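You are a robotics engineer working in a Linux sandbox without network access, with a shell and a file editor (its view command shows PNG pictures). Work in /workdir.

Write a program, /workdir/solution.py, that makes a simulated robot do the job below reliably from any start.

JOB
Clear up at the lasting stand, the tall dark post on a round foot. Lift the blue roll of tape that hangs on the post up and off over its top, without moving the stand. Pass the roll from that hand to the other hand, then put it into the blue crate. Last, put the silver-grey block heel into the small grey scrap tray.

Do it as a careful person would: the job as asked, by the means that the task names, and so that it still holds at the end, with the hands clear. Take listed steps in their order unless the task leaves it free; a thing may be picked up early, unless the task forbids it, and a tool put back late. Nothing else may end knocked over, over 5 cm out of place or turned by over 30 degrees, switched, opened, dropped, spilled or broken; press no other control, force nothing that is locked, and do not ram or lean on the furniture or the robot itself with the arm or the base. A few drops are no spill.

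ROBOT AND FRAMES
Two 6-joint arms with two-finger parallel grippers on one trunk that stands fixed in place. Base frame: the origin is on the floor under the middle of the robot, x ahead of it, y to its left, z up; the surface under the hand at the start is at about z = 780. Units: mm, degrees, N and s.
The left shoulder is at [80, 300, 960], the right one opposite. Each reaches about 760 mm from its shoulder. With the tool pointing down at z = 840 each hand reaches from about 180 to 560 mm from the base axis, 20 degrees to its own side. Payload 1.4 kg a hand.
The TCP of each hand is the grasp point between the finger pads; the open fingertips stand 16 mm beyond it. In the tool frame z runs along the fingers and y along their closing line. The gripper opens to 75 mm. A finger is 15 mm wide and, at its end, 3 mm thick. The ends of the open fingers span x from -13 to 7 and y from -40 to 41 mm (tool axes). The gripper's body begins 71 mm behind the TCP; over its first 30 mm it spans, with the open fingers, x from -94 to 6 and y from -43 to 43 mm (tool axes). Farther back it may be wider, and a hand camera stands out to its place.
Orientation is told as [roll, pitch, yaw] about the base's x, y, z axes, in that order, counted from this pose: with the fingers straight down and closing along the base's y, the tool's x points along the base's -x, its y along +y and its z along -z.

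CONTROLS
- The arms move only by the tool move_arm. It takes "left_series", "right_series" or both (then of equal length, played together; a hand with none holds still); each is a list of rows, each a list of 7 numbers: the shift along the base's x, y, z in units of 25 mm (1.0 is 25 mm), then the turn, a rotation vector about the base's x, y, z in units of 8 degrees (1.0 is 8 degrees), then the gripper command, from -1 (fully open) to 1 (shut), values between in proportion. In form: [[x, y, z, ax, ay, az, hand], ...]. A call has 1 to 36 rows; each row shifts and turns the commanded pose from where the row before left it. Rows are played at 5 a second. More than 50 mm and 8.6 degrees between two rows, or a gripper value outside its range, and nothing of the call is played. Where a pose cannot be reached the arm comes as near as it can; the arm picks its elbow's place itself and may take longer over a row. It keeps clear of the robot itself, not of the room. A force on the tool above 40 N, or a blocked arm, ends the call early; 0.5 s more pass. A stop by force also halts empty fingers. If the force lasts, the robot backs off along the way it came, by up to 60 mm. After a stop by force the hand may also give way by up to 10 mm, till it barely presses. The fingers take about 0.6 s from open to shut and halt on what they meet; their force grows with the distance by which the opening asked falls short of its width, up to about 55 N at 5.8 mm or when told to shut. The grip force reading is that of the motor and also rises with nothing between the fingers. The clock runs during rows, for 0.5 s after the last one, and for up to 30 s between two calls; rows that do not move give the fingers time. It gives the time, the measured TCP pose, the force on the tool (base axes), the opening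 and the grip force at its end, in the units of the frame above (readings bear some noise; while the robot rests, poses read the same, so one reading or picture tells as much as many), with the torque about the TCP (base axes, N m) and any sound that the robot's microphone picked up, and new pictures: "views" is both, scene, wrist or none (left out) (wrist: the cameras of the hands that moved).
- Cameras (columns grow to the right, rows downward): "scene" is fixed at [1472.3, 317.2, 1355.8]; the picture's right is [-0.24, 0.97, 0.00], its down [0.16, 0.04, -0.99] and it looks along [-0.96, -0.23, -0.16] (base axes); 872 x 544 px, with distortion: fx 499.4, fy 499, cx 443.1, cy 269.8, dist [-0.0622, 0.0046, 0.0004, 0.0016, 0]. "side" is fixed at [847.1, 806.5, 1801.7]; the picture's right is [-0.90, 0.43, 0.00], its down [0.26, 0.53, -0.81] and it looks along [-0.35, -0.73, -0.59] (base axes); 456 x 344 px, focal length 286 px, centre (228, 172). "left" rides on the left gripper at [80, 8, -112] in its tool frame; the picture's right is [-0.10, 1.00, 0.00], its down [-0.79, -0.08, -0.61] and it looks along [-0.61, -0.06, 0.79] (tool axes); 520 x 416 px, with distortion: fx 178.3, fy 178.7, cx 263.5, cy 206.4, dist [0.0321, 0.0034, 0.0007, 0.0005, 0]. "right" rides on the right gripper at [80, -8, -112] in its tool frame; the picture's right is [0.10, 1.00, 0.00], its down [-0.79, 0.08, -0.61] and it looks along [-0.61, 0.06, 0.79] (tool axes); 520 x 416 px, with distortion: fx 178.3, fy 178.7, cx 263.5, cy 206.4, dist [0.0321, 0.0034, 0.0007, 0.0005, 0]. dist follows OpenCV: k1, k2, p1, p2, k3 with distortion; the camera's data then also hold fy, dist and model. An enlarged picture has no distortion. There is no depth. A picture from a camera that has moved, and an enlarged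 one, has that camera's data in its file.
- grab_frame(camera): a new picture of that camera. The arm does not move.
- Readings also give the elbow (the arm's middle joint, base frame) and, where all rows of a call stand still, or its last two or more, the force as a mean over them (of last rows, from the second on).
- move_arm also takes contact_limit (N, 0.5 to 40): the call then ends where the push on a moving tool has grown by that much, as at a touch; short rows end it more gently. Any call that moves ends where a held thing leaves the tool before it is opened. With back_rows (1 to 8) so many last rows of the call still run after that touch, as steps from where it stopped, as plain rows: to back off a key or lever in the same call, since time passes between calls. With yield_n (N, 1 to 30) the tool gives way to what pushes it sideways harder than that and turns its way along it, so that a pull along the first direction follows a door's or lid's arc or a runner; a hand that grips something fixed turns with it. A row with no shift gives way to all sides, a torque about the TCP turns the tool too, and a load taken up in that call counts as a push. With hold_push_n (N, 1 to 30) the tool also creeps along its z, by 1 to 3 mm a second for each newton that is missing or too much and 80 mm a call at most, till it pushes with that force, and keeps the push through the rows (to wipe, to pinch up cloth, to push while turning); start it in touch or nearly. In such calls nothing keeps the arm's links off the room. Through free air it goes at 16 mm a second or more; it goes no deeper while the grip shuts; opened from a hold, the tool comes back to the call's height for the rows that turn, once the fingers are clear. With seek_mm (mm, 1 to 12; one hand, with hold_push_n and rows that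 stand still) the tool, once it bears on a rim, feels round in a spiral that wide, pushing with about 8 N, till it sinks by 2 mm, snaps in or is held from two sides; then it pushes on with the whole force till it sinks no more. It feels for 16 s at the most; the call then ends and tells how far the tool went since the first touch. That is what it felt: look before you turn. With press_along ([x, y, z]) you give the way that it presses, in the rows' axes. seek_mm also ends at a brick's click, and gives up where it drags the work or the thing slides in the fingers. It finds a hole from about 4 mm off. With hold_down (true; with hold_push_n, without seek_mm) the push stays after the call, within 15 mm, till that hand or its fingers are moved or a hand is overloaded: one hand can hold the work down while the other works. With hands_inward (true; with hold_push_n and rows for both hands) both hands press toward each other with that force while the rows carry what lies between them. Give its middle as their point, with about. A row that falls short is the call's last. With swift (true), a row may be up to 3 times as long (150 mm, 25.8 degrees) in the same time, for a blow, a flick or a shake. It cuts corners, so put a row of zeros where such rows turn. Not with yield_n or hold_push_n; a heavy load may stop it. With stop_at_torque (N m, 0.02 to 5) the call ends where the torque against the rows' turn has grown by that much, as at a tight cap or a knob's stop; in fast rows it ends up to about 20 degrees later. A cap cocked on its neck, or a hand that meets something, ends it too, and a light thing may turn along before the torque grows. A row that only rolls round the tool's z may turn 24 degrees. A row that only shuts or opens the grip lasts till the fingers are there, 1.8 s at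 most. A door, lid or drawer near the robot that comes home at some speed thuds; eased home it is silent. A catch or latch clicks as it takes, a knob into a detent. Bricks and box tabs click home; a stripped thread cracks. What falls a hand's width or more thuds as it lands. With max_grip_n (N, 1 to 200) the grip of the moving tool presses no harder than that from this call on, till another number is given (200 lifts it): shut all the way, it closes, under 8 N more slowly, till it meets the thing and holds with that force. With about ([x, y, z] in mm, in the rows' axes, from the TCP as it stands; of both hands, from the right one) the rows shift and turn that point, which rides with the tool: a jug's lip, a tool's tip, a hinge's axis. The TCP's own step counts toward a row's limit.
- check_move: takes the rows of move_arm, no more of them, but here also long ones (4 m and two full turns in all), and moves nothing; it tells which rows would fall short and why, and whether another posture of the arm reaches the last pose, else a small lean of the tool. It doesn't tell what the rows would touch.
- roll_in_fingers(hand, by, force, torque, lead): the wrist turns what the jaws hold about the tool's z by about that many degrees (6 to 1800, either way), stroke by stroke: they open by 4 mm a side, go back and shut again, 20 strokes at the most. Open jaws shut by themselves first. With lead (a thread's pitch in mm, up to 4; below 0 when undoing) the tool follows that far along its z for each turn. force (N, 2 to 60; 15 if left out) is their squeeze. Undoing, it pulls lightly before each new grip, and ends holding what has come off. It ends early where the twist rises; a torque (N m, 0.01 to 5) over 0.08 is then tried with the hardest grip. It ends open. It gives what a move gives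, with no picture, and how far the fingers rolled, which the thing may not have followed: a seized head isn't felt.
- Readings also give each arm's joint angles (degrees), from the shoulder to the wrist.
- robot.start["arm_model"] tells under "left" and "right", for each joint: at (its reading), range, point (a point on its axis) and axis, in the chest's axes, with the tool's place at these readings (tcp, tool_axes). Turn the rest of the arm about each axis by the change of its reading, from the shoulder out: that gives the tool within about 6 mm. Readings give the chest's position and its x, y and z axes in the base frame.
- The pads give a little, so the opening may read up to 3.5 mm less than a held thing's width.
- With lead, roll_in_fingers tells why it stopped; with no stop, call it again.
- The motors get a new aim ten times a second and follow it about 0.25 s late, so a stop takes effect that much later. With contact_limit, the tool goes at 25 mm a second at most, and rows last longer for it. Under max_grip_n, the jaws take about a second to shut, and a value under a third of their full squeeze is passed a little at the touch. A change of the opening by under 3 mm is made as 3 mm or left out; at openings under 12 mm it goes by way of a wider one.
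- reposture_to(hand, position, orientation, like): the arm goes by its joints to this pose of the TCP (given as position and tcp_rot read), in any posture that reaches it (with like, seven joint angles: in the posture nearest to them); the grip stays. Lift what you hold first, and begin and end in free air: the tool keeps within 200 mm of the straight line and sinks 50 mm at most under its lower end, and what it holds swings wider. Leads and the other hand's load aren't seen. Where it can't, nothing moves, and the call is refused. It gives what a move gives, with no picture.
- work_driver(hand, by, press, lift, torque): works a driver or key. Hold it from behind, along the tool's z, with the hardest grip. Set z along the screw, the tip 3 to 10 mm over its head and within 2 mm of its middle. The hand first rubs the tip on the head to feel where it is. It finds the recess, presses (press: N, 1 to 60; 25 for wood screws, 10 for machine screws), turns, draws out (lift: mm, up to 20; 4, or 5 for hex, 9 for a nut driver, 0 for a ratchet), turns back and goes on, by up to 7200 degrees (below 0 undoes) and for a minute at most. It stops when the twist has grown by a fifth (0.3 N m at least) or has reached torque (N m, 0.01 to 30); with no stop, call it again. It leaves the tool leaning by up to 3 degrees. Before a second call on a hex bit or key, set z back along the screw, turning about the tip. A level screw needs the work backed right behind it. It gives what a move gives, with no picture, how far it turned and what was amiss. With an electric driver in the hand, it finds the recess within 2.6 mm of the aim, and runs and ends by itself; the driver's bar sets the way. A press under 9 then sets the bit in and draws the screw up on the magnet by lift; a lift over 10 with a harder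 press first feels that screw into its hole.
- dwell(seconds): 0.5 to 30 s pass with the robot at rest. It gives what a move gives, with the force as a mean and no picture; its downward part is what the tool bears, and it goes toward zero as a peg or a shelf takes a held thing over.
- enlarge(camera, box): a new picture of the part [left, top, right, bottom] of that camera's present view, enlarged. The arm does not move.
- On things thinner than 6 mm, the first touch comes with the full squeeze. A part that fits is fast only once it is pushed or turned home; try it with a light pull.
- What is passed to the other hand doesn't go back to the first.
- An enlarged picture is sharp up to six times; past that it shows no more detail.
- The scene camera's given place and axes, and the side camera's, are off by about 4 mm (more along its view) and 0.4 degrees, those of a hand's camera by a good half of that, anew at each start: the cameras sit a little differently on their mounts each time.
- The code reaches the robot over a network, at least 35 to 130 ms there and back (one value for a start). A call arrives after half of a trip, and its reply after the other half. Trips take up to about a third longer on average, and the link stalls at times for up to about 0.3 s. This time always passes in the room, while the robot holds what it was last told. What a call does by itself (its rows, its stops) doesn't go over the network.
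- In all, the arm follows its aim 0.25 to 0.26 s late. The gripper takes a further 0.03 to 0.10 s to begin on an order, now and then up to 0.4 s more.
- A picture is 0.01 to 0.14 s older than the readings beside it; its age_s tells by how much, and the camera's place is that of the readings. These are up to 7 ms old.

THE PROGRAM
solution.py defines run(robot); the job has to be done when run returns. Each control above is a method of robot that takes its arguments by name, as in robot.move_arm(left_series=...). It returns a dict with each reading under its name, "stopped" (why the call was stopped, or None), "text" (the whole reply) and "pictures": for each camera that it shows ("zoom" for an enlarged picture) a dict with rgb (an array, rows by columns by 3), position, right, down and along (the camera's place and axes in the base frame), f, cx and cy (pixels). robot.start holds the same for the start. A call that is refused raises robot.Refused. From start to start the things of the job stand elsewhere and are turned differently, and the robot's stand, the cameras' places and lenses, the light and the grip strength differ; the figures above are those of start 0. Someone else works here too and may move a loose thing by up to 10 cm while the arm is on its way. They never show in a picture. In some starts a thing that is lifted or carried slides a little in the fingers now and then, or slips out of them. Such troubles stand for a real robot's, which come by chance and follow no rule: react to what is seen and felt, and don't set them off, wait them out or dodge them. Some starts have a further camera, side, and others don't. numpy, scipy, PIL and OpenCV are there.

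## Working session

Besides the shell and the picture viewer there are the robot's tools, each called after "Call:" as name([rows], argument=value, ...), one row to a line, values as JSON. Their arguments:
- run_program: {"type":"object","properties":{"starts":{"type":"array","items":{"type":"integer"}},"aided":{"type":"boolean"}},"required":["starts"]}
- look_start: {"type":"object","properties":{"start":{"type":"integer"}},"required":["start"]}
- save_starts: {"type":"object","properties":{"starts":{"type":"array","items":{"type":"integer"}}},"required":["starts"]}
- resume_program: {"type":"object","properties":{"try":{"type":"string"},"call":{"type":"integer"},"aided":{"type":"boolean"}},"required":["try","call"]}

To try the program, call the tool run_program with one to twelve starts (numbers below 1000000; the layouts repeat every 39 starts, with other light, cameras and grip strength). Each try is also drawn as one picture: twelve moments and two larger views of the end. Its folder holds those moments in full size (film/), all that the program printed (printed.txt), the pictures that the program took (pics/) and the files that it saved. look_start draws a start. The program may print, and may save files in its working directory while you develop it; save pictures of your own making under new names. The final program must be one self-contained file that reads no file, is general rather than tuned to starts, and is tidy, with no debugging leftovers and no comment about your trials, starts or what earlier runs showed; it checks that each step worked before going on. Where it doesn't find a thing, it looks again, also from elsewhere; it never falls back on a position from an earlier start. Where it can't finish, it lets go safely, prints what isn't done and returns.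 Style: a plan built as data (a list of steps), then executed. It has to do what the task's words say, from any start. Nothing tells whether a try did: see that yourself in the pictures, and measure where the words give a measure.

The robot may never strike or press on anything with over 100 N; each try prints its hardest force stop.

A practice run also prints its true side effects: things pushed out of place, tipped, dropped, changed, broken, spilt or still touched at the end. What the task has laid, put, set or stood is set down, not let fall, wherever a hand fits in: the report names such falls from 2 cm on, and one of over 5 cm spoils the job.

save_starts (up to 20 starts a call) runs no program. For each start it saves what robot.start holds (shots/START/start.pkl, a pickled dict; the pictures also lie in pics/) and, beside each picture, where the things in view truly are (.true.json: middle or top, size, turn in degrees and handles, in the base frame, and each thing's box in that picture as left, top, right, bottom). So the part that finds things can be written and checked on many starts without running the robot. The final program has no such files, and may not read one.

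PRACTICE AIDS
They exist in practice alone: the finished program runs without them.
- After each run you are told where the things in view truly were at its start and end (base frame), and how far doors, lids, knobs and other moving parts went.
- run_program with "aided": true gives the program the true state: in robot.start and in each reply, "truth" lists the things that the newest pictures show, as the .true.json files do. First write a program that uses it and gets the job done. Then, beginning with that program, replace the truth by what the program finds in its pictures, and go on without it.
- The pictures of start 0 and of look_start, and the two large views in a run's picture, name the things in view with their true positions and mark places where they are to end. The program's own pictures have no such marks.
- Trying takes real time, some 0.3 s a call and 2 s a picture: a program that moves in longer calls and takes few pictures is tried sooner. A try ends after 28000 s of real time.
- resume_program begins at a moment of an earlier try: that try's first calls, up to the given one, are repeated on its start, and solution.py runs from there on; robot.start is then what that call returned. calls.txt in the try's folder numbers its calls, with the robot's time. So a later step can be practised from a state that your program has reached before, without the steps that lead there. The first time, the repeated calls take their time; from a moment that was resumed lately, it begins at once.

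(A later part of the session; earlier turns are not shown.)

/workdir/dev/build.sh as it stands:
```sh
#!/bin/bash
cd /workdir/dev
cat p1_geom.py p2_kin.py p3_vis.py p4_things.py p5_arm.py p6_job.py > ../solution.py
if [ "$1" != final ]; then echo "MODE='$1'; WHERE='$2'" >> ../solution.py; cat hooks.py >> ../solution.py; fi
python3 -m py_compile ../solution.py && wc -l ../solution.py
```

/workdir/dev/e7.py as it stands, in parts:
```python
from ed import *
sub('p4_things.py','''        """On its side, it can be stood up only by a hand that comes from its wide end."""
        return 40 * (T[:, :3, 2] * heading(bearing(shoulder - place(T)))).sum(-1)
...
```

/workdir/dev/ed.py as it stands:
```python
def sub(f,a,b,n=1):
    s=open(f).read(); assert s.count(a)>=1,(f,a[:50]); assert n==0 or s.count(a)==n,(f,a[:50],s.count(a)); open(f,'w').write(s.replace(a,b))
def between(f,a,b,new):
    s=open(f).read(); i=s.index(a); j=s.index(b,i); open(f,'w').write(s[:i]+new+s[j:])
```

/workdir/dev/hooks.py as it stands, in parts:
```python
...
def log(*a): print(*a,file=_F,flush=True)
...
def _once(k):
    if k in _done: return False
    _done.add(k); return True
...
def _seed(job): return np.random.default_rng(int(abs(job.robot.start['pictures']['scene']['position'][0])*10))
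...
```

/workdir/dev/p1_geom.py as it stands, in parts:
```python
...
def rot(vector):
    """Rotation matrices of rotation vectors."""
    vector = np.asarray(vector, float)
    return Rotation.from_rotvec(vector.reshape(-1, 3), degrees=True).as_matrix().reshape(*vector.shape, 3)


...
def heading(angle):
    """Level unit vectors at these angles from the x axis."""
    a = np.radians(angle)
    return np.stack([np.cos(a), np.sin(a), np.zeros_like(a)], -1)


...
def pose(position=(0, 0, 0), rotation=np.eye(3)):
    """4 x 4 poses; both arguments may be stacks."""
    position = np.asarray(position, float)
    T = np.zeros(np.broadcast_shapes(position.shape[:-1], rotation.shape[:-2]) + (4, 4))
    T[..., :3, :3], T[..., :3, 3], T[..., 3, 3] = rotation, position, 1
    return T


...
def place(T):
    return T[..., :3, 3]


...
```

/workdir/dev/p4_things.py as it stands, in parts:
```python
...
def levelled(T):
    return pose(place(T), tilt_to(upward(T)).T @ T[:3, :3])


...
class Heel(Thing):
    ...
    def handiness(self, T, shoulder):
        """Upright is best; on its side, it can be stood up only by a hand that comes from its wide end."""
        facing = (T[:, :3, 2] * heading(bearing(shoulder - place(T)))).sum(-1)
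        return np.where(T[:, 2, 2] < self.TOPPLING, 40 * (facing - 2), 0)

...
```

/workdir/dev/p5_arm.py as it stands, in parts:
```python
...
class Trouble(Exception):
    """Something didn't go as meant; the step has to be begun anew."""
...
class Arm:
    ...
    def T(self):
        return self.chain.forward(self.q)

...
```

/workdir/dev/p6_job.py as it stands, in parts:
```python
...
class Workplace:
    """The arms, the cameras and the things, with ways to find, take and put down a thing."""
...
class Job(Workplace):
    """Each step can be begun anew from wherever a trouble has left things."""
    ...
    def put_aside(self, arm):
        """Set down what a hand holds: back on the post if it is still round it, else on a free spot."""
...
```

```bash
cd /workdir/dev; export OMP_NUM_THREADS=1; cat > e8.py <<'E'
from ed import *
sub('p4_things.py','40 * (facing - 2), 0)','-40 - 35 * np.arccos(facing.clip(-1, 1)), 0)')
E
python3 e8.py; ONLY="10 14" python3 g7.py 1 20; python3 g7.py 2 25; python3 g7.py 3 15 inside
```

```text
10 SIDE 511 -445 [ 22. 102.] k3 rel 108 g10/p29 put(side -178) g15/p-34 put(side 164) g15/p-34 put(side 164) g15/p-34 put(side 164) g15/p-34 put(side 164) g16/p39 put(sid 18s
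14 SIDE 561 -395 [ 49. 114.] k3 rel 164 g18/p39 put(side 178) g8/p39 put(side 179) g8/p39 put(side 179) g8/p39 put(side 179) g8/p39 put(side 179) 10s
0 ok 511 -445 [ 45. 112.] k0 rel -82 g15/p47 put(up 0) g16/p29 put(up 0) 3s
1 ok 611 -395 [-48. 184.] k1 rel -91 g9/p47 put(up 0) g12/p47 put(up 0) 3s
2 ok 561 -245 [  7. 125.] k2 rel -43 g17/p47 put(up 0) g8/p47 put(up 0) 3s
3 ok 511 -345 [-11.  81.] k2 rel  61 g1/p47 put(side 27) g20/p47 put(up 0) g18/p39 put(up 0) 5s
4 ok 561 -395 [ 5. 74.] k2 rel   6 g10/p55 put(up 0) g17/p29 put(up 0) 5s
5 ok 511 -445 [-108.   35.] k3 rel   7 g18/p39 put(side 76) g16/p47 put(up 0) g17/p29 put(up 0) 5s
6 ok 611 -395 [ 41. 170.] k1 rel-114 g7/p47 put(side -19) g8/p47 put(up 0) g12/p47 put(up 0) 6s
7 ok 561 -245 [-27. 178.] k3 rel -59 g8/p47 put(side -80) g12/p-34 put(up 0) g12/p47 put(up 0) 4s
8 ok 511 -345 [81. 88.] k1 rel -26 g18/p47 put(up 0) g18/p39 put(up 0) 3s
9 SIDE 561 -395 [ 35. 117.] k3 rel  66 g18/p39 put(side 179) g6/p39 put(side -179) g6/p39 put(side -178) g6/p39 put(side -178) g6/p39 put(side -178) 13s
10 ok 511 -445 [39. 52.] k2 rel-133 g0/p9 put(side -57) g19/p39 put(up 0) g17/p29 put(up 0) 6s
11 ok 611 -395 [-13. 185.] k0 rel 111 g3/p39 put(side 18) g13/p47 put(up 0) g12/p47 put(up 0) 5s
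12 ok 561 -245 [-60. 166.] k3 rel  69 g7/p29 put(side 86) g14/p29 put(side 5) g12/p39 put(up 0) g19/p47 put(up 0) 11s
13 ok 511 -345 [-118.  124.] k1 rel  23 g7/p47 put(up 0) g18/p39 put(up 0) 3s
14 ok 561 -395 [-152.  196.] k1 rel-160 g13/p-9 put(up 0) g15/p39 put(up 0) 5s
15 ok 511 -445 [-18.  89.] k1 rel 164 g6/p39 put(side -114) g11/p39 put(side -44) g11/p39 put(up 0) g17/p29 put(up 0) 9s
16 ok 611 -395 [  5. 115.] k2 rel   0 g17/p47 put(up 0) g18/p39 put(up 0) 2s
17 SIDE 561 -245 [-24.  88.] k3 rel  85 g1/p39 put(side -157) g0/p39 put(side -160) g0/p39 put(side -163) g0/p39 put(side -165) g0/p39 put(side -167) 13s
18 ok 511 -345 [ 45. 192.] k2 rel 101 g16/p39 put(up 0) g16/p39 put(up 0) 3s
19 ok 561 -395 [-55. 138.] k0 rel -70 g15/p47 put(up 0) g17/p29 put(up 0) 4s
20 ok 511 -445 [-42.  91.] k2 rel  15 g14/p47 put(up 0) g17/p29 put(up 0) 3s
21 ok 611 -395 [-104.  116.] k0 rel -73 g15/p47 put(up 0) g12/p47 put(up 0) 3s
22 ok 561 -245 [117. 148.] k1 rel 148 g7/p47 put(side 95) g14/p-19 put(up 0) g8/p47 put(up 0) 8s
23 ok 511 -345 [-76. 183.] k0 rel-177 g2/p29 put(side -81) g15/p39 put(up 0) g18/p39 put(up 0) 6s
24 SIDE 561 -395 [ 31. 121.] k3 rel 142 g18/p39 put(side -176) g8/p39 put(side -179) g8/p39 put(side -179) g8/p39 put(side -179) g8/p39 put(side -179) 11s
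0 ok 511 -445 [-124.  319.] k0 rel-177 g11/p19 put(side -77) g15/p39 put(up 0) g17/p29 put(up 0) 6s
1 ok 611 -395 [-23. 324.] k0 rel -47 g5/p39 put(up 0) g18/p39 put(up 0) 4s
2 ok 561 -245 [-60. 309.] k1 rel-178 g0/p39 put(side 69) g18/p39 put(up 0) g19/p47 put(up 0) 6s
3 ok 511 -345 [ 50. 317.] k1 rel  57 g14/p39 put(side 31) g18/p47 put(up 0) g18/p39 put(up 0) 6s
4 SIDE 561 -395 [-19. 289.] k3 rel  48 g13/p39 put(side -176) g7/p39 put(side -177) g7/p39 put(side -177) g7/p39 put(side -177) g7/p39 put(side -178) 13s
5 ok 511 -445 [-124.  319.] k1 rel -38 g13/p29 put(up 0) g18/p39 put(up 0) 4s
6 ok 611 -395 [-23. 324.] k1 rel -68 g6/p39 put(up 0) g18/p39 put(up 0) 4s
7 ok 561 -245 [-60. 309.] k0 rel   7 g-1/p39 put(up 0) g19/p47 put(up 0) 4s
8 ok 511 -345 [ 50. 317.] k0 rel  37 g10/p47 put(side 7) g16/p47 put(up 0) g18/p39 put(up 0) 5s
9 SIDE 561 -395 [-19. 289.] k3 rel-165 g7/p39 put(side 177) g6/p39 put(side 170) g8/p39 put(side 175) g8/p39 put(side 176) g8/p39 put(side 177) 10s
10 ok 511 -445 [-124.  319.] k0 rel-155 g5/p19 put(side -60) g15/p39 put(up 0) g18/p39 put(up 0) 5s
11 ok 611 -395 [-23. 324.] k2 rel  -1 g6/p47 put(up 0) g19/p47 put(up 0) 3s
12 ok 561 -245 [-60. 309.] k2 rel  86 g12/p47 put(up 0) g12/p47 put(up 0) 3s
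13 ok 511 -345 [ 50. 317.] k0 rel-177 g2/p39 put(side 126) g7/p-9 put(up 0) g16/p39 put(up 0) 5s
14 ok 561 -395 [-19. 289.] k0 rel-156 g1/p39 put(side 91) g12/p-19 put(up 0) g16/p39 put(up 0) 6s
```

```bash
cd /workdir/dev; ./build.sh topple; cat sm.py; ls ../runs | tail -3
```

```text
1767 ../solution.py
import sys,re,glob,collections
import numpy as np
for d in [d for a in sys.argv[1:] for d in sorted(glob.glob(f'/workdir/runs/{a}*'))]:
    L=open(d+'/log.txt').read().split('\n'); sc=collections.defaultdict(list); F=[]; lag=[]
    for l in L:
        m=re.match(r'\s+see#(\d+) (\w+) (\S+) (\w+) ([\d.]+)',l)
        if m: sc[m[4][0]+('f' if m[2] in('scene','side') else 'h' if 'check_hold' in m[3] else '')].append(int(float(m[5])*100))
        m=re.match(r'#(\d+) t\d+ \w (\S+) .*lag \[(.*?)\] F \[(.*?)\]',l)
        if m: F.append((round(np.linalg.norm([float(x) for x in m[4].split()])),m[1])); lag.append((round(np.linalg.norm([float(x) for x in m[3].split()[:3]])),m[1]))
    print(d.split('/')[-1],'F%d#%s'%max(F),'lag%d#%s'%max(lag),' '.join(k+':'+','.join(map(str,v if len(v)<5 else sorted(v)[:3])) for k,v in sc.items()))
    for i,l in enumerate(L):
        if re.search('SABOT|TROUBLE|STOPPED|sound|heard|Error',l): print('    ',next((x.split()[0] for x in L[i::-1] if x[:1]=='#'),''),l.strip()[:170])
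025_start6011
025_start7019
025_start8027
```

Call:
run_program(starts=[501,502,503,504,505,506])

```text
start 501: the program ran to its end; ended at 287 s after 167 calls; force stops 0; side effects: none; picture: runs/026_start501/film.png
truly, at the start (base frame, mm): masking tape middle [563.0, -391.0, 1235.0], turned -92.0 degrees; last crate middle [640.0, 200.0, 865.0], turned 0.0 degrees; block heel middle [543.0, -286.0, 816.0], turned -32.0 degrees; scrap tray middle [604.0, -90.0, 800.0], turned -112.0 degrees; lasting stand middle [561.0, -395.0, 1015.0], turned -90.0 degrees; staple carton flap middle [499.0, 495.0, 782.0], turned to 86.0 degrees (shut 0.0, open 88.0); insole board offcut middle [591.0, -85.0, 785.0], turned -30.0 degrees; staple strip middle [548.0, 517.0, 784.0], turned -147.0 degrees; staple strip middle [536.0, 530.0, 784.0], turned -147.0 degrees; staple carton middle [555.0, 531.0, 791.0], turned -147.0 degrees; air coupler middle [442.0, 621.0, 800.0], turned 99.0 degrees; magazine cover middle [545.0, 573.0, 799.0], slid to 0.0 (shut 0.0, open 105.0); stand wing screw middle [586.0, -365.0, 1235.0], turned to 0.4 degrees (shut 0.0, open 180.0); sponge middle [600.0, -660.0, 796.0]; stand pin middle [561.0, -395.0, 1268.0], turned to 0.5 degrees (shut 0.0, open 360.0)
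truly, at the end (base frame, mm): masking tape middle [656.0, 174.0, 796.0], turned -13.0 degrees; last crate middle [640.0, 200.0, 865.0], turned 0.0 degrees; block heel middle [610.0, -87.0, 811.0], turned -15.0 degrees; scrap tray middle [604.0, -90.0, 800.0], turned -112.0 degrees; lasting stand middle [561.0, -395.0, 1015.0], turned -90.0 degrees; staple carton flap middle [499.0, 495.0, 782.0], turned to 86.0 degrees (shut 0.0, open 88.0); stand wing screw middle [586.0, -365.0, 1235.0], turned to 0.4 degrees (shut 0.0, open 180.0); stand pin middle [561.0, -395.0, 1268.0], turned to 0.5 degrees (shut 0.0, open 360.0); staple strip middle [548.0, 517.0, 784.0], turned -147.0 degrees; staple strip middle [536.0, 530.0, 784.0], turned -147.0 degrees; insole board offcut middle [604.0, -133.0, 785.0], turned -45.0 degrees; staple carton middle [555.0, 531.0, 791.0], turned -147.0 degrees; air coupler middle [442.0, 621.0, 800.0], turned 99.0 degrees; insole board offcut middle [591.0, -85.0, 785.0], turned -30.0 degrees; magazine cover middle [545.0, 573.0, 799.0], slid to 0.0 (shut 0.0, open 105.0)
truly, parts that move: staple carton flap turns from 0 (shut) to 88 (open) degrees: 86 at the start, 86 to 86 on the way, 86 at the end; magazine cover slides from 0 (shut) to 105 (open) mm: 0 at the start, 0 to 0 on the way, 0 at the end; stand wing screw turns from 0 (shut) to 180 (open) degrees: 0.4 at the start, 0.4 to 0.4 on the way, 0.4 at the end; stand pin turns from 0 (shut) to 360 (open) degrees: 0.5 at the start, 0.5 to 0.5 on the way, 0.5 at the end; safety foot slides from 0 (shut) to 5 (open) mm: -0 at the start, -0 to -0 on the way, -0 at the end
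put the heel into the tray: the heel has left the right hand
Done: the roll is in the crate and the heel in the tray.

start 502: the program ran to its end; ended at 327 s after 180 calls; force stops 0; side effects: none; picture: runs/026_start502/film.png
truly, at the start (base frame, mm): masking tape middle [563.0, -391.0, 1235.0], turned -92.0 degrees; last crate middle [640.0, 200.0, 865.0], turned 0.0 degrees; block heel middle [543.0, -286.0, 816.0], turned -32.0 degrees; scrap tray middle [542.0, -106.0, 800.0], turned -105.0 degrees; lasting stand middle [561.0, -395.0, 1015.0], turned -90.0 degrees; insole board offcut middle [547.0, -149.0, 785.0], turned -38.0 degrees; insole board offcut middle [528.0, -102.0, 785.0], turned -23.0 degrees; staple carton flap middle [499.0, 495.0, 782.0], turned to 86.0 degrees (shut 0.0, open 88.0); insole board offcut middle [568.0, -72.0, 785.0], turned -56.0 degrees; staple strip middle [536.0, 530.0, 784.0], turned -147.0 degrees; staple carton middle [555.0, 531.0, 791.0], turned -147.0 degrees; air coupler middle [442.0, 621.0, 800.0], turned 99.0 degrees; magazine cover middle [545.0, 573.0, 799.0], slid to 0.0 (shut 0.0, open 105.0); stand wing screw middle [586.0, -365.0, 1235.0], turned to 0.4 degrees (shut 0.0, open 180.0); sponge middle [600.0, -660.0, 796.0]; stand pin middle [561.0, -395.0, 1268.0], turned to 0.5 degrees (shut 0.0, open 360.0)
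truly, at the end (base frame, mm): masking tape middle [647.0, 184.0, 796.0], turned -10.0 degrees; last crate middle [640.0, 200.0, 865.0], turned 0.0 degrees; block heel middle [551.0, -103.0, 811.0], turned -3.0 degrees; scrap tray middle [542.0, -106.0, 800.0], turned -105.0 degrees; lasting stand middle [561.0, -395.0, 1015.0], turned -90.0 degrees; stand wing screw middle [586.0, -365.0, 1235.0], turned to 0.3 degrees (shut 0.0, open 180.0); insole board offcut middle [547.0, -149.0, 785.0], turned -38.0 degrees; staple carton flap middle [499.0, 495.0, 782.0], turned to 86.0 degrees (shut 0.0, open 88.0); stand pin middle [561.0, -395.0, 1268.0], turned to 0.5 degrees (shut 0.0, open 360.0); insole board offcut middle [529.0, -102.0, 785.0], turned -23.0 degrees; staple strip middle [548.0, 517.0, 784.0], turned -147.0 degrees; staple strip middle [536.0, 530.0, 784.0], turned -147.0 degrees; insole board offcut middle [568.0, -72.0, 785.0], turned -55.0 degrees; staple carton middle [555.0, 531.0, 791.0], turned -147.0 degrees; magazine cover middle [545.0, 573.0, 799.0], slid to 0.0 (shut 0.0, open 105.0)
truly, parts that move: staple carton flap turns from 0 (shut) to 88 (open) degrees: 86 at the start, 86 to 86 on the way, 86 at the end; magazine cover slides from 0 (shut) to 105 (open) mm: 0 at the start, 0 to 0 on the way, 0 at the end; stand wing screw turns from 0 (shut) to 180 (open) degrees: 0.4 at the start, 0.3 to 0.4 on the way, 0.3 at the end; stand pin turns from 0 (shut) to 360 (open) degrees: 0.5 at the start, 0.5 to 0.5 on the way, 0.5 at the end; safety foot slides from 0 (shut) to 5 (open) mm: -0 at the start, -0 to -0 on the way, -0 at the end
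put the heel into the tray: the heel isn't where it was
put the heel into the tray: the heel has left the right hand
Done: the roll is in the crate and the heel in the tray.

start 503: the program ran to its end; ended at 295 s after 165 calls; force stops 0; side effects: none; picture: runs/026_start503/film.png
truly, at the start (base frame, mm): masking tape middle [613.0, -391.0, 1235.0], turned -92.0 degrees; last crate middle [690.0, 200.0, 865.0], turned 0.0 degrees; block heel middle [593.0, -286.0, 816.0], turned -32.0 degrees; scrap tray middle [588.0, -71.0, 800.0], turned -164.0 degrees; lasting stand middle [611.0, -395.0, 1015.0], turned -90.0 degrees; insole board offcut middle [553.0, -97.0, 785.0], turned -97.0 degrees; insole board offcut middle [584.0, -58.0, 785.0], turned -82.0 degrees; staple carton flap middle [549.0, 495.0, 782.0], turned to 86.0 degrees (shut 0.0, open 88.0); air coupler middle [492.0, 621.0, 800.0], turned 99.0 degrees; staple carton middle [605.0, 531.0, 791.0], turned -147.0 degrees; magazine cover middle [595.0, 573.0, 799.0], slid to 0.0 (shut 0.0, open 105.0); stand wing screw middle [636.0, -365.0, 1235.0], turned to 0.4 degrees (shut 0.0, open 180.0)
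truly, at the end (base frame, mm): masking tape middle [672.0, 207.0, 796.0], turned -40.0 degrees; last crate middle [690.0, 200.0, 865.0], turned 0.0 degrees; block heel middle [593.0, -67.0, 812.0], turned 64.0 degrees; scrap tray middle [588.0, -71.0, 800.0], turned -164.0 degrees; lasting stand middle [611.0, -395.0, 1015.0], turned -90.0 degrees; stand wing screw middle [636.0, -365.0, 1235.0], turned to 0.4 degrees (shut 0.0, open 180.0); insole board offcut middle [553.0, -97.0, 785.0], turned -97.0 degrees; staple carton flap middle [549.0, 495.0, 782.0], turned to 86.0 degrees (shut 0.0, open 88.0); stand pin middle [611.0, -395.0, 1268.0], turned to 0.5 degrees (shut 0.0, open 360.0); insole board offcut middle [582.0, -57.0, 785.0], turned -83.0 degrees; air coupler middle [492.0, 621.0, 800.0], turned 99.0 degrees; staple carton middle [605.0, 531.0, 791.0], turned -147.0 degrees
truly, parts that move: staple carton flap turns from 0 (shut) to 88 (open) degrees: 86 at the start, 86 to 86 on the way, 86 at the end; magazine cover slides from 0 (shut) to 105 (open) mm: 0 at the start, 0 to 0 on the way, 0 at the end; stand wing screw turns from 0 (shut) to 180 (open) degrees: 0.4 at the start, 0.4 to 0.4 on the way, 0.4 at the end; stand pin turns from 0 (shut) to 360 (open) degrees: 0.5 at the start, 0.5 to 0.5 on the way, 0.5 at the end; stapler trigger turns from 0 (shut) to 24 (open) degrees: -0 at the start, -0 to -0 on the way, -0 at the end
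put the heel into the tray: the heel has left the right hand
Done: the roll is in the crate and the heel in the tray.

start 504: the program ran to its end; ended at 291 s after 164 calls; force stops 0; side effects: none; picture: runs/026_start504/film.png
truly, at the start (base frame, mm): masking tape middle [613.0, -341.0, 1235.0], turned -92.0 degrees; last crate middle [690.0, 250.0, 865.0], turned 0.0 degrees; block heel middle [593.0, -236.0, 816.0], turned -32.0 degrees; scrap tray middle [578.0, -80.0, 800.0], turned -52.0 degrees; lasting stand middle [611.0, -345.0, 1015.0], turned -90.0 degrees; insole board offcut middle [567.0, -89.0, 785.0], turned 30.0 degrees; insole board offcut middle [616.0, -102.0, 785.0], turned 15.0 degrees; insole board offcut middle [566.0, -39.0, 785.0], turned -3.0 degrees; staple carton flap middle [549.0, 545.0, 782.0], turned to 86.0 degrees (shut 0.0, open 88.0); staple strip middle [598.0, 567.0, 784.0], turned -147.0 degrees; staple strip middle [586.0, 580.0, 784.0], turned -147.0 degrees; sponge middle [650.0, -610.0, 796.0]; stand wing screw middle [636.0, -315.0, 1235.0], turned to 0.4 degrees (shut 0.0, open 180.0); staple carton middle [605.0, 581.0, 791.0], turned -147.0 degrees; air coupler middle [492.0, 671.0, 800.0], turned 99.0 degrees; stand pin middle [611.0, -345.0, 1268.0], turned to 0.5 degrees (shut 0.0, open 360.0)
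truly, at the end (base frame, mm): masking tape middle [710.0, 252.0, 796.0], turned -17.0 degrees; last crate middle [690.0, 250.0, 865.0], turned 0.0 degrees; block heel middle [583.0, -76.0, 811.0], turned 35.0 degrees; scrap tray middle [578.0, -80.0, 800.0], turned -52.0 degrees; lasting stand middle [611.0, -345.0, 1015.0], turned -90.0 degrees; stand wing screw middle [636.0, -315.0, 1235.0], turned to 0.4 degrees (shut 0.0, open 180.0); stand pin middle [611.0, -345.0, 1268.0], turned to 0.5 degrees (shut 0.0, open 360.0); insole board offcut middle [567.0, -89.0, 785.0], turned 30.0 degrees; staple carton flap middle [549.0, 545.0, 782.0], turned to 86.0 degrees (shut 0.0, open 88.0); insole board offcut middle [616.0, -102.0, 785.0], turned 15.0 degrees; insole board offcut middle [566.0, -39.0, 785.0], turned -3.0 degrees
truly, parts that move: staple carton flap turns from 0 (shut) to 88 (open) degrees: 86 at the start, 86 to 86 on the way, 86 at the end; stand wing screw turns from 0 (shut) to 180 (open) degrees: 0.4 at the start, 0.4 to 0.4 on the way, 0.4 at the end; stand pin turns from 0 (shut) to 360 (open) degrees: 0.5 at the start, 0.5 to 0.5 on the way, 0.5 at the end; magazine cover slides from 0 (shut) to 105 (open) mm: 0 at the start, 0 to 0 on the way, 0 at the end; stapler trigger turns from 0 (shut) to 24 (open) degrees: -0 at the start, -0 to -0 on the way, -0 at the end
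put the heel into the tray: the heel has left the right hand
Done: the roll is in the crate and the heel in the tray.

start 505: the program ran to its end; ended at 291 s after 165 calls; force stops 0; side effects: none; picture: runs/026_start505/film.png
truly, at the start (base frame, mm): masking tape middle [563.0, -391.0, 1235.0], turned -92.0 degrees; last crate middle [640.0, 200.0, 865.0], turned 0.0 degrees; block heel middle [543.0, -286.0, 816.0], turned -32.0 degrees; scrap tray middle [588.0, -132.0, 800.0], turned -165.0 degrees; lasting stand middle [561.0, -395.0, 1015.0], turned -90.0 degrees; insole board offcut middle [553.0, -158.0, 785.0], turned -99.0 degrees; insole board offcut middle [584.0, -118.0, 785.0], turned -84.0 degrees; staple carton flap middle [499.0, 495.0, 782.0], turned to 86.0 degrees (shut 0.0, open 88.0); staple strip middle [536.0, 530.0, 784.0], turned -147.0 degrees; staple carton middle [555.0, 531.0, 791.0], turned -147.0 degrees; air coupler middle [442.0, 621.0, 800.0], turned 99.0 degrees; magazine cover middle [545.0, 573.0, 799.0], slid to 0.0 (shut 0.0, open 105.0); stand wing screw middle [586.0, -365.0, 1235.0], turned to 0.4 degrees (shut 0.0, open 180.0); sponge middle [600.0, -660.0, 796.0]; stand pin middle [561.0, -395.0, 1268.0], turned to 0.5 degrees (shut 0.0, open 360.0)
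truly, at the end (base frame, mm): masking tape middle [662.0, 185.0, 796.0], turned -5.0 degrees; last crate middle [640.0, 200.0, 865.0], turned 0.0 degrees; block heel middle [579.0, -136.0, 812.0], turned 64.0 degrees; scrap tray middle [588.0, -132.0, 800.0], turned -166.0 degrees; lasting stand middle [561.0, -395.0, 1015.0], turned -90.0 degrees; stand wing screw middle [586.0, -365.0, 1235.0], turned to 0.4 degrees (shut 0.0, open 180.0); insole board offcut middle [553.0, -157.0, 785.0], turned -99.0 degrees; stand pin middle [561.0, -395.0, 1268.0], turned to 0.5 degrees (shut 0.0, open 360.0); staple strip middle [548.0, 517.0, 784.0], turned -147.0 degrees; staple strip middle [536.0, 530.0, 784.0], turned -147.0 degrees; insole board offcut middle [584.0, -118.0, 785.0], turned -84.0 degrees; staple carton middle [555.0, 531.0, 791.0], turned -147.0 degrees; air coupler middle [442.0, 621.0, 800.0], turned 99.0 degrees; magazine cover middle [545.0, 573.0, 799.0], slid to 0.0 (shut 0.0, open 105.0); insole board offcut middle [630.0, -137.0, 785.0], turned -117.0 degrees
truly, parts that move: staple carton flap turns from 0 (shut) to 88 (open) degrees: 86 at the start, 86 to 86 on the way, 86 at the end; magazine cover slides from 0 (shut) to 105 (open) mm: 0 at the start, 0 to 0 on the way, 0 at the end; stand wing screw turns from 0 (shut) to 180 (open) degrees: 0.4 at the start, 0.3 to 0.4 on the way, 0.4 at the end; stand pin turns from 0 (shut) to 360 (open) degrees: 0.5 at the start, 0.5 to 0.5 on the way, 0.5 at the end; safety foot slides from 0 (shut) to 5 (open) mm: -0 at the start, -0 to -0 on the way, -0 at the end
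put the heel into the tray: the heel has left the right hand
Done: the roll is in the crate and the heel in the tray.

start 506: the program ran to its end; ended at 238 s after 138 calls; force stops 0; side effects: none; picture: runs/026_start506/film.png
truly, at the start (base frame, mm): masking tape middle [513.0, -341.0, 1235.0], turned -92.0 degrees; last crate middle [590.0, 250.0, 865.0], turned 0.0 degrees; block heel middle [493.0, -236.0, 816.0], turned -32.0 degrees; scrap tray middle [395.0, -2.0, 800.0], turned -94.0 degrees; lasting stand middle [511.0, -345.0, 1015.0], turned -90.0 degrees; staple carton flap middle [449.0, 545.0, 782.0], turned to 86.0 degrees (shut 0.0, open 88.0); insole board offcut middle [413.0, 36.0, 785.0], turned -45.0 degrees; staple carton middle [505.0, 581.0, 791.0], turned -147.0 degrees; insole board offcut middle [381.0, -1.0, 785.0], turned -12.0 degrees; magazine cover middle [495.0, 623.0, 799.0], slid to 0.0 (shut 0.0, open 105.0); air coupler middle [392.0, 671.0, 800.0], turned 99.0 degrees; sponge middle [550.0, -610.0, 796.0]; stapler trigger middle [536.0, 693.0, 800.0], turned to -0.0 degrees (shut 0.0, open 24.0); two-strap shoe last middle [720.0, 650.0, 832.0], turned 77.0 degrees; stand wing screw middle [536.0, -315.0, 1235.0], turned to 0.4 degrees (shut 0.0, open 180.0); air stapler middle [507.0, 694.0, 801.0], turned 99.0 degrees
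truly, at the end (base frame, mm): masking tape middle [619.0, 223.0, 796.0], turned 2.0 degrees; last crate middle [590.0, 250.0, 865.0], turned 0.0 degrees; block heel middle [401.0, 1.0, 811.0], turned -103.0 degrees; scrap tray middle [395.0, -2.0, 800.0], turned -94.0 degrees; lasting stand middle [511.0, -345.0, 1015.0], turned -90.0 degrees; stand wing screw middle [536.0, -315.0, 1235.0], turned to 0.3 degrees (shut 0.0, open 180.0); stand pin middle [511.0, -345.0, 1268.0], turned to 0.5 degrees (shut 0.0, open 360.0); insole board offcut middle [408.0, -43.0, 785.0], turned -27.0 degrees; staple carton flap middle [449.0, 545.0, 782.0], turned to 86.0 degrees (shut 0.0, open 88.0); insole board offcut middle [413.0, 36.0, 785.0], turned -45.0 degrees; insole board offcut middle [381.0, -1.0, 785.0], turned -12.0 degrees; staple strip middle [498.0, 567.0, 784.0], turned -147.0 degrees; staple strip middle [486.0, 580.0, 784.0], turned -147.0 degrees; staple carton middle [505.0, 581.0, 791.0], turned -147.0 degrees; magazine cover middle [495.0, 623.0, 799.0], slid to 0.0 (shut 0.0, open 105.0); air coupler middle [392.0, 671.0, 800.0], turned 99.0 degrees
truly, parts that move: staple carton flap turns from 0 (shut) to 88 (open) degrees: 86 at the start, 86 to 86 on the way, 86 at the end; magazine cover slides from 0 (shut) to 105 (open) mm: 0 at the start, 0 to 0 on the way, 0 at the end; stapler trigger turns from 0 (shut) to 24 (open) degrees: -0 at the start, -0 to -0 on the way, -0 at the end; stand wing screw turns from 0 (shut) to 180 (open) degrees: 0.4 at the start, 0.3 to 0.4 on the way, 0.3 at the end; stand pin turns from 0 (shut) to 360 (open) degrees: 0.5 at the start, 0.5 to 0.5 on the way, 0.5 at the end
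put the heel into the tray: the right arm can't reach
Done: the roll is in the crate and the heel in the tray.
```

```bash
cd /workdir/dev; python3 sm.py 026; for s in 501 502 503 504 505 506; do echo == $s; awk '/SABOTAGE/{f=1} f' ../runs/026_start$s/log.txt | grep -E "HEEL|TROUBLE|let_go<|grasp" | grep -v "^#.*slide<let_go" | cut -c1-150 | awk '/see#/||/TROUBLE/' | head -24; done
```

```text
026_start501 F13#147 lag14#91 Cf:73,74,80 Rf:80,86,80 Pf:43 C:80,64,84 R:79,81,81 Rh:74,86,87 Ph:63,62,65 Tf:72,77 T:84,75,77 Hf:89,79,88,77 H:62,78,81 Hh:83,80,80,82
     #119 SABOTAGE drop heel
     #122 TROUBLE the heel has left the right hand
026_start502 F6#76 lag15#88 Cf:79,79,84 Rf:75,81,86 Pf:52 C:77,64,91 R:77,81,85 Rh:78,79,80 Ph:66,64,66 Tf:64,81 T:84,75,74 Hf:23,44,48 H:21,80,81 Hh:83,80,81,80
     #103 TROUBLE the heel isn't where it was
     #128 SABOTAGE drop heel
     #131 TROUBLE the heel has left the right hand
026_start503 F17#59 lag17#115 Cf:71,71,76 Rf:80,81,90 Pf:48 C:78,69,68 R:71,75,83 Rh:78,78,79 Ph:45,66,68 Tf:28,46,56 T:87,68,66 Hf:85,81,83,80 H:78,80,80 Hh:85,84,84,81
     #118 SABOTAGE drop heel
     #121 TROUBLE the heel has left the right hand
026_start504 F11#90 lag17#114 Cf:79,79,84 Rf:77,83,90 Pf:50 C:84,62,81 R:78,79,79 Rh:81,84,86 Ph:66,62,72 Tf:67,78 T:80,72,73 Hf:84,75,89,78 H:78,78,80 Hh:80,76,77,79
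     #117 SABOTAGE drop heel
     #120 TROUBLE the heel has left the right hand
026_start505 F9#161 lag15#89 Cf:75,76,82 Rf:79,83,80 Pf:49 C:81,65,90 R:81,81,83 Rh:80,85,87 Ph:52,66,63 Tf:74,82 T:82,63,68 Hf:92,75,86,74 H:78,78,79 Hh:79,77,78,78
     #118 SABOTAGE drop heel
     #121 TROUBLE the heel has left the right hand
026_start506 F7#130 lag15#130 Cf:77,77,87 Rf:77,81,80 Pf:46 C:78,66,80 R:80,81,83 Rh:82,85,85 Ph:67,62,69 Tf:70,75 T:81,69,71 Hf:84,73 H:76,81,81 Hh:77,76,79
     #114 TROUBLE the right arm can't reach
== 501
TROUBLE the heel has left the right hand
  see#128 scene search<spot<find HEEL 0.88 [ 563.  -265.8  815.1] n [0.01, -0.0, 1.0] d [4.5 3.  3.1 0.2 0.5 1.2]
  see#129 scene sight<search<spot HEEL 0.77 [ 560.1 -267.   813.6] n [-0.0, -0.01, 1.0] d [-2.9 -1.3 -1.5  0.7 -0.  -0.4]
  see#131 right sight<spot<find HEEL 0.86 [ 544.3 -276.2  814.8] n [0.01, -0.0, 1.0] d [-15.8  -9.1   1.2   0.    0.7   0.3]
  see#134 right sight<spot<grasp HEEL 0.81 [ 543.6 -275.4  811.9] n [0.02, -0.0, 1.0] d [-0.7  0.8 -2.9  0.1  1.  -0.5]
  see#138 right sight<spot<grasp HEEL 0.82 [ 544.1 -278.9  810.3] n [0.01, -0.0, 1.0] d [ 0.6 -3.5 -1.6  0.   0.7 -0.5]
  see#143 right sight<grasp<pick_up HEEL 0.78 [ 544.4 -278.7  809.7] n [0.01, 0.0, 1.0] d [ 0.3  0.3 -0.6 -0.   0.5 -0.3]
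  see#145 right check_hold<pick_up<put_into HEEL 0.80 [ 539.8 -280.6  841.5] n [0.03, 0.0, 1.0] d [ 0.2  0.1 -0.3  0.  -0.   0. ]
  see#146 right check_hold<set_down<put_into HEEL 0.80 [ 539.8 -280.5  841.5] n [0.03, 0.0, 1.0] d [ 0.   0.   0.   0.  -0.  -0.3]
  see#148 right check_hold<set_down<put_into HEEL 0.82 [609.9 -90.1 867.6] n [0.01, -0.0, 1.0] d [ 0.5  0.4  0.1 -0.1  0.1 -0.6]
  see#165 right sight<spot<put_into HEEL 0.62 [612.5 -89.1 811.2] n [0.11, -0.03, 0.99] d [ 1.7 -2.4  4.6  2.6  6.  16.1]
== 502
TROUBLE the heel has left the right hand
  see#137 scene search<spot<find HEEL 0.67 [ 400.7 -324.6  805.1] n [-0.53, -0.85, -0.01] d [-434.8 -248.9   -6.9   77.2  -47.6   -0.1]
  see#138 scene sight<search<spot HEEL 0.54 [ 356.1 -296.5  795.4] n [0.6, 0.8, 0.01] d [ -44.6   28.1   -9.6 -146.9   99.2   26.1]
  see#139 scene sight<search<spot HEEL 0.48 [ 585.  -164.5  818. ] n [-0.68, 0.19, 0.71] d [   3.    32.5    1.5   36.7  -40.1 -151.7]
  see#140 scene sight<search<spot HEEL 0.23 [ 915.2 -128.8  814.2] n [0.0, -0.01, 1.0] d [ 2.9 -0.3  0.7  0.3  0.2  0.5]
  see#141 scene sight<search<spot HEEL 0.44 [ 509.6 -364.4  818.8] n [-0.01, 0.01, 1.0] d [ 2.3 -0.8  1.4 -0.7 -0.4 -2.9]
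  see#142 side search<spot<find HEEL 0.97 [ 495.8 -381.7  813.5] n [0.07, 0.79, 0.61] d [-137.7 -574.     1.5  -11.8  -75.9 -155.6]
  see#143 side sight<search<spot HEEL 0.90 [ 494.4 -352.4  822.8] n [0.02, -0.01, 1.0] d [  -1.4   29.3    9.3    3.4  -71.6 -147.1]
  see#145 right sight<spot<find HEEL 0.82 [ 496.3 -361.8  820.9] n [0.0, -0.0, 1.0] d [ 1.8 -9.4 -1.9  0.2  0.3 -0.2]
  see#148 right sight<spot<grasp HEEL 0.82 [ 497.9 -358.9  816.8] n [0.0, 0.0, 1.0] d [ 1.6  3.  -4.1 -0.   0.2 -0.4]
  see#152 right sight<spot<grasp HEEL 0.81 [ 497.7 -361.6  815.1] n [-0.0, -0.0, 1.0] d [-0.1 -2.7 -1.7  0.  -0.1 -0.6]
  see#157 right sight<grasp<pick_up HEEL 0.82 [ 498.4 -359.8  814.5] n [-0.0, 0.01, 1.0] d [ 0.6  1.8 -0.6 -0.7 -0.3  0.8]
  see#159 right check_hold<pick_up<put_into HEEL 0.80 [ 492.6 -359.4  847.4] n [0.02, 0.01, 1.0] d [ 0.   0.3 -0.2 -0.  -0.1 -0.3]
  see#160 right check_hold<set_down<put_into HEEL 0.81 [ 492.7 -359.4  847.4] n [0.02, 0.01, 1.0] d [ 0.1  0.  -0.  -0.   0.   0.3]
  see#162 right check_hold<set_down<put_into HEEL 0.80 [ 541.2 -103.   872.3] n [0.01, -0.0, 1.0] d [ 0.4  0.3  0.1 -0.   0.1  0.6]
  see#178 right sight<spot<put_into HEEL 0.81 [ 553.6 -102.5  809.4] n [0.11, -0.01, 0.99] d [ 6.9 -0.8  1.   0.6  6.3  1.5]
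== 503
TROUBLE the heel has left the right hand
  see#127 scene search<spot<find HEEL 0.83 [ 598.8 -265.9  814.3] n [0.03, -0.0, 1.0] d [2.6 4.3 2.3 0.3 1.5 3.8]
  see#128 scene sight<search<spot HEEL 0.80 [ 608.6 -259.9  820. ] n [0.01, -0.01, 1.0] d [ 9.8  6.   5.7  0.7  0.5 -0.2]
  see#130 right sight<spot<find HEEL 0.80 [ 601.4 -268.6  812.3] n [0.01, 0.0, 1.0] d [-7.2 -8.7 -7.7 -0.1  0.4  0.9]
  see#133 right sight<spot<grasp HEEL 0.82 [ 602.5 -273.2  813.1] n [0.01, -0.0, 1.0] d [ 1.1 -4.6  0.8  0.   0.3 -0.3]
  see#137 right sight<spot<grasp HEEL 0.82 [ 604.  -275.5  813.6] n [-0.0, -0.0, 1.0] d [ 1.5 -2.3  0.5  0.1 -0.1 -0.8]
  see#142 right sight<grasp<pick_up HEEL 0.82 [ 606.5 -275.2  814.3] n [0.0, 0.0, 1.0] d [ 2.5  0.3  0.7 -0.   0.3 -3.2]
  see#144 right check_hold<pick_up<put_into HEEL 0.84 [ 603.2 -275.8  842.6] n [0.03, 0.0, 1.0] d [ 0.3  0.1 -0.3 -0.   0.1 -1.5]
  see#145 right check_hold<set_down<put_into HEEL 0.84 [ 603.5 -275.9  842.4] n [0.04, 0.0, 1.0] d [ 0.3 -0.1 -0.2  0.1  0.4 -0.3]
  see#147 right check_hold<set_down<put_into HEEL 0.81 [587.  -66.7 867.2] n [0.07, -0.01, 1.0] d [-2.6 -3.   2.1  0.9  3.7  1.2]
  see#163 right sight<spot<put_into HEEL 0.78 [601.  -61.1 814. ] n [0.11, 0.01, 0.99] d [ 2.3 -1.6  1.1  0.   6.2 12.4]
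== 504
TROUBLE the heel has left the right hand
  see#126 scene search<spot<find HEEL 0.89 [ 598.3 -263.6  812.2] n [0.02, 0.01, 1.0] d [-0.1  0.9  0.2 -0.4  1.  -2.7]
  see#127 scene sight<search<spot HEEL 0.78 [ 596.6 -264.1  811. ] n [-0.01, -0.0, 1.0] d [-1.7 -0.5 -1.3  0.  -0.5  0.5]
  see#129 right sight<spot<find HEEL 0.78 [ 572.6 -262.7  816.5] n [0.0, -0.0, 1.0] d [-24.    1.3   5.5   0.    0.    0.1]
  see#132 right sight<spot<grasp HEEL 0.82 [ 572.2 -263.7  813.5] n [0.01, 0.0, 1.0] d [-0.4 -1.  -3.  -0.2  0.4 -0.5]
  see#136 right sight<spot<grasp HEEL 0.80 [ 571.5 -264.   812.1] n [0.0, 0.01, 1.0] d [-0.7 -0.3 -1.4 -0.3  0.3  0.6]
  see#141 right sight<grasp<pick_up HEEL 0.78 [ 569.3 -266.5  811.3] n [0.01, 0.01, 1.0] d [-2.2 -2.5 -0.8 -0.7  0.4 -3.2]
  see#143 right check_hold<pick_up<put_into HEEL 0.76 [ 564.4 -267.1  838.6] n [0.04, 0.02, 1.0] d [-0.   0.5 -0.3  0.  -0.   0. ]
  see#144 right check_hold<set_down<put_into HEEL 0.77 [ 564.4 -267.   838.6] n [0.04, 0.02, 1.0] d [-0.1  0.1  0.   0.1 -0.   0.5]
  see#146 right check_hold<set_down<put_into HEEL 0.79 [579.9 -83.  867.1] n [0.0, 0.0, 1.0] d [-0.2 -0.2  0.2  0.  -0.1 -0.6]
  see#162 right sight<spot<put_into HEEL 0.80 [584.  -74.3 808. ] n [0.11, 0.07, 0.99] d [ 5.8  2.5  1.2 -4.2  6.2  0.4]
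== 505
TROUBLE the heel has left the right hand
  see#127 scene search<spot<find HEEL 0.86 [ 559.9 -279.9  814. ] n [0.01, -0.01, 1.0] d [ 3.2  0.5  2.   0.7  0.7 -0.1]
  see#128 scene sight<search<spot HEEL 0.74 [ 558.5 -279.6  813.1] n [-0.0, -0.02, 1.0] d [-1.5  0.3 -0.9  0.9 -0.2 -1.2]
  see#130 right sight<spot<find HEEL 0.82 [ 553.4 -274.7  815.7] n [0.02, 0.0, 1.0] d [-5.1  4.9  2.5 -0.3  1.  -0.2]
  see#133 right sight<spot<grasp HEEL 0.80 [ 554.  -274.7  814. ] n [0.02, -0.0, 1.0] d [ 0.6 -0.1 -1.6  0.1  1.3  0.4]
  see#137 right sight<spot<grasp HEEL 0.81 [ 555.  -276.9  813.2] n [0.02, 0.0, 1.0] d [ 1.  -2.2 -0.9 -0.   1.1 -0.6]
  see#142 right sight<grasp<pick_up HEEL 0.78 [ 555.9 -277.   813. ] n [0.01, 0.0, 1.0] d [ 0.9 -0.1 -0.2 -0.2  0.8 -5.1]
  see#144 right check_hold<pick_up<put_into HEEL 0.77 [ 552.  -277.9  843.7] n [0.04, 0.0, 1.0] d [ 0.3  0.2  0.1  0.2 -0.  -1.1]
  see#145 right check_hold<set_down<put_into HEEL 0.78 [ 552.  -277.8  843.8] n [0.04, 0.0, 1.0] d [-0.   0.   0.1  0.  -0.  -0.7]
  see#147 right check_hold<set_down<put_into HEEL 0.78 [ 583.2 -137.2  867.7] n [-0.01, 0.0, 1.0] d [ 0.5 -0.7  0.1  0.2 -0.2  0.9]
  see#163 right sight<spot<put_into HEEL 0.79 [ 586.4 -132.1  812.5] n [-0.01, -0.01, 1.0] d [-0.2 -1.8  1.8  0.5 -0.5  5.6]
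== 506
```

```bash
cd /workdir/dev; cat >> hooks.py <<'E'
if MODE=='lay':
    _sd=Workplace.set_down
    def w(s,arm,spots,c=None):
        if arm.load is s.heel and _once('h'):
            r=_seed(s); h=s.heel; intray=r.random()<0.35; pref=r.uniform(0,360)
            h.handiness=lambda T,sh:25*(T[:,:3,2]@heading(pref))
            try:
                for k in range(25):
                    R=rot(r.uniform(62,80)*heading(r.uniform(0,360)))@levelled(h.T)[:3,:3]; h.rests=lambda:[R]
                    try:
                        if intray: _sd(s,arm,spots,c)
                        else: s.put_aside(arm)
                        break
                    except Cramped: pass
            finally: del h.rests,h.handiness
            log('SABOTAGE laid',intray,place(h.T),h.T[:3,2].round(2).tolist())
            h.T=pose(place(h.T)+r.normal(0,20,3)*[1,1,0]+40*Z); h.astray=True
            raise Trouble('(laid on its side)')
        return _sd(s,arm,spots,c)
    Workplace.set_down=w
    _i2=Trouble.__init__
    def w(s,m):
        if not(isinstance(s,Cramped) and 'h' in _done and _J and 'rests' in _JOB[0].heel.__dict__): _i2(s,m)
    Trouble.__init__=w
    _JOB=[]; _ji=Job.__init__
    def w(s,r): _ji(s,r); _JOB.append(s)
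    Job.__init__=w
E
./build.sh lay
```

```text
1794 ../solution.py
```

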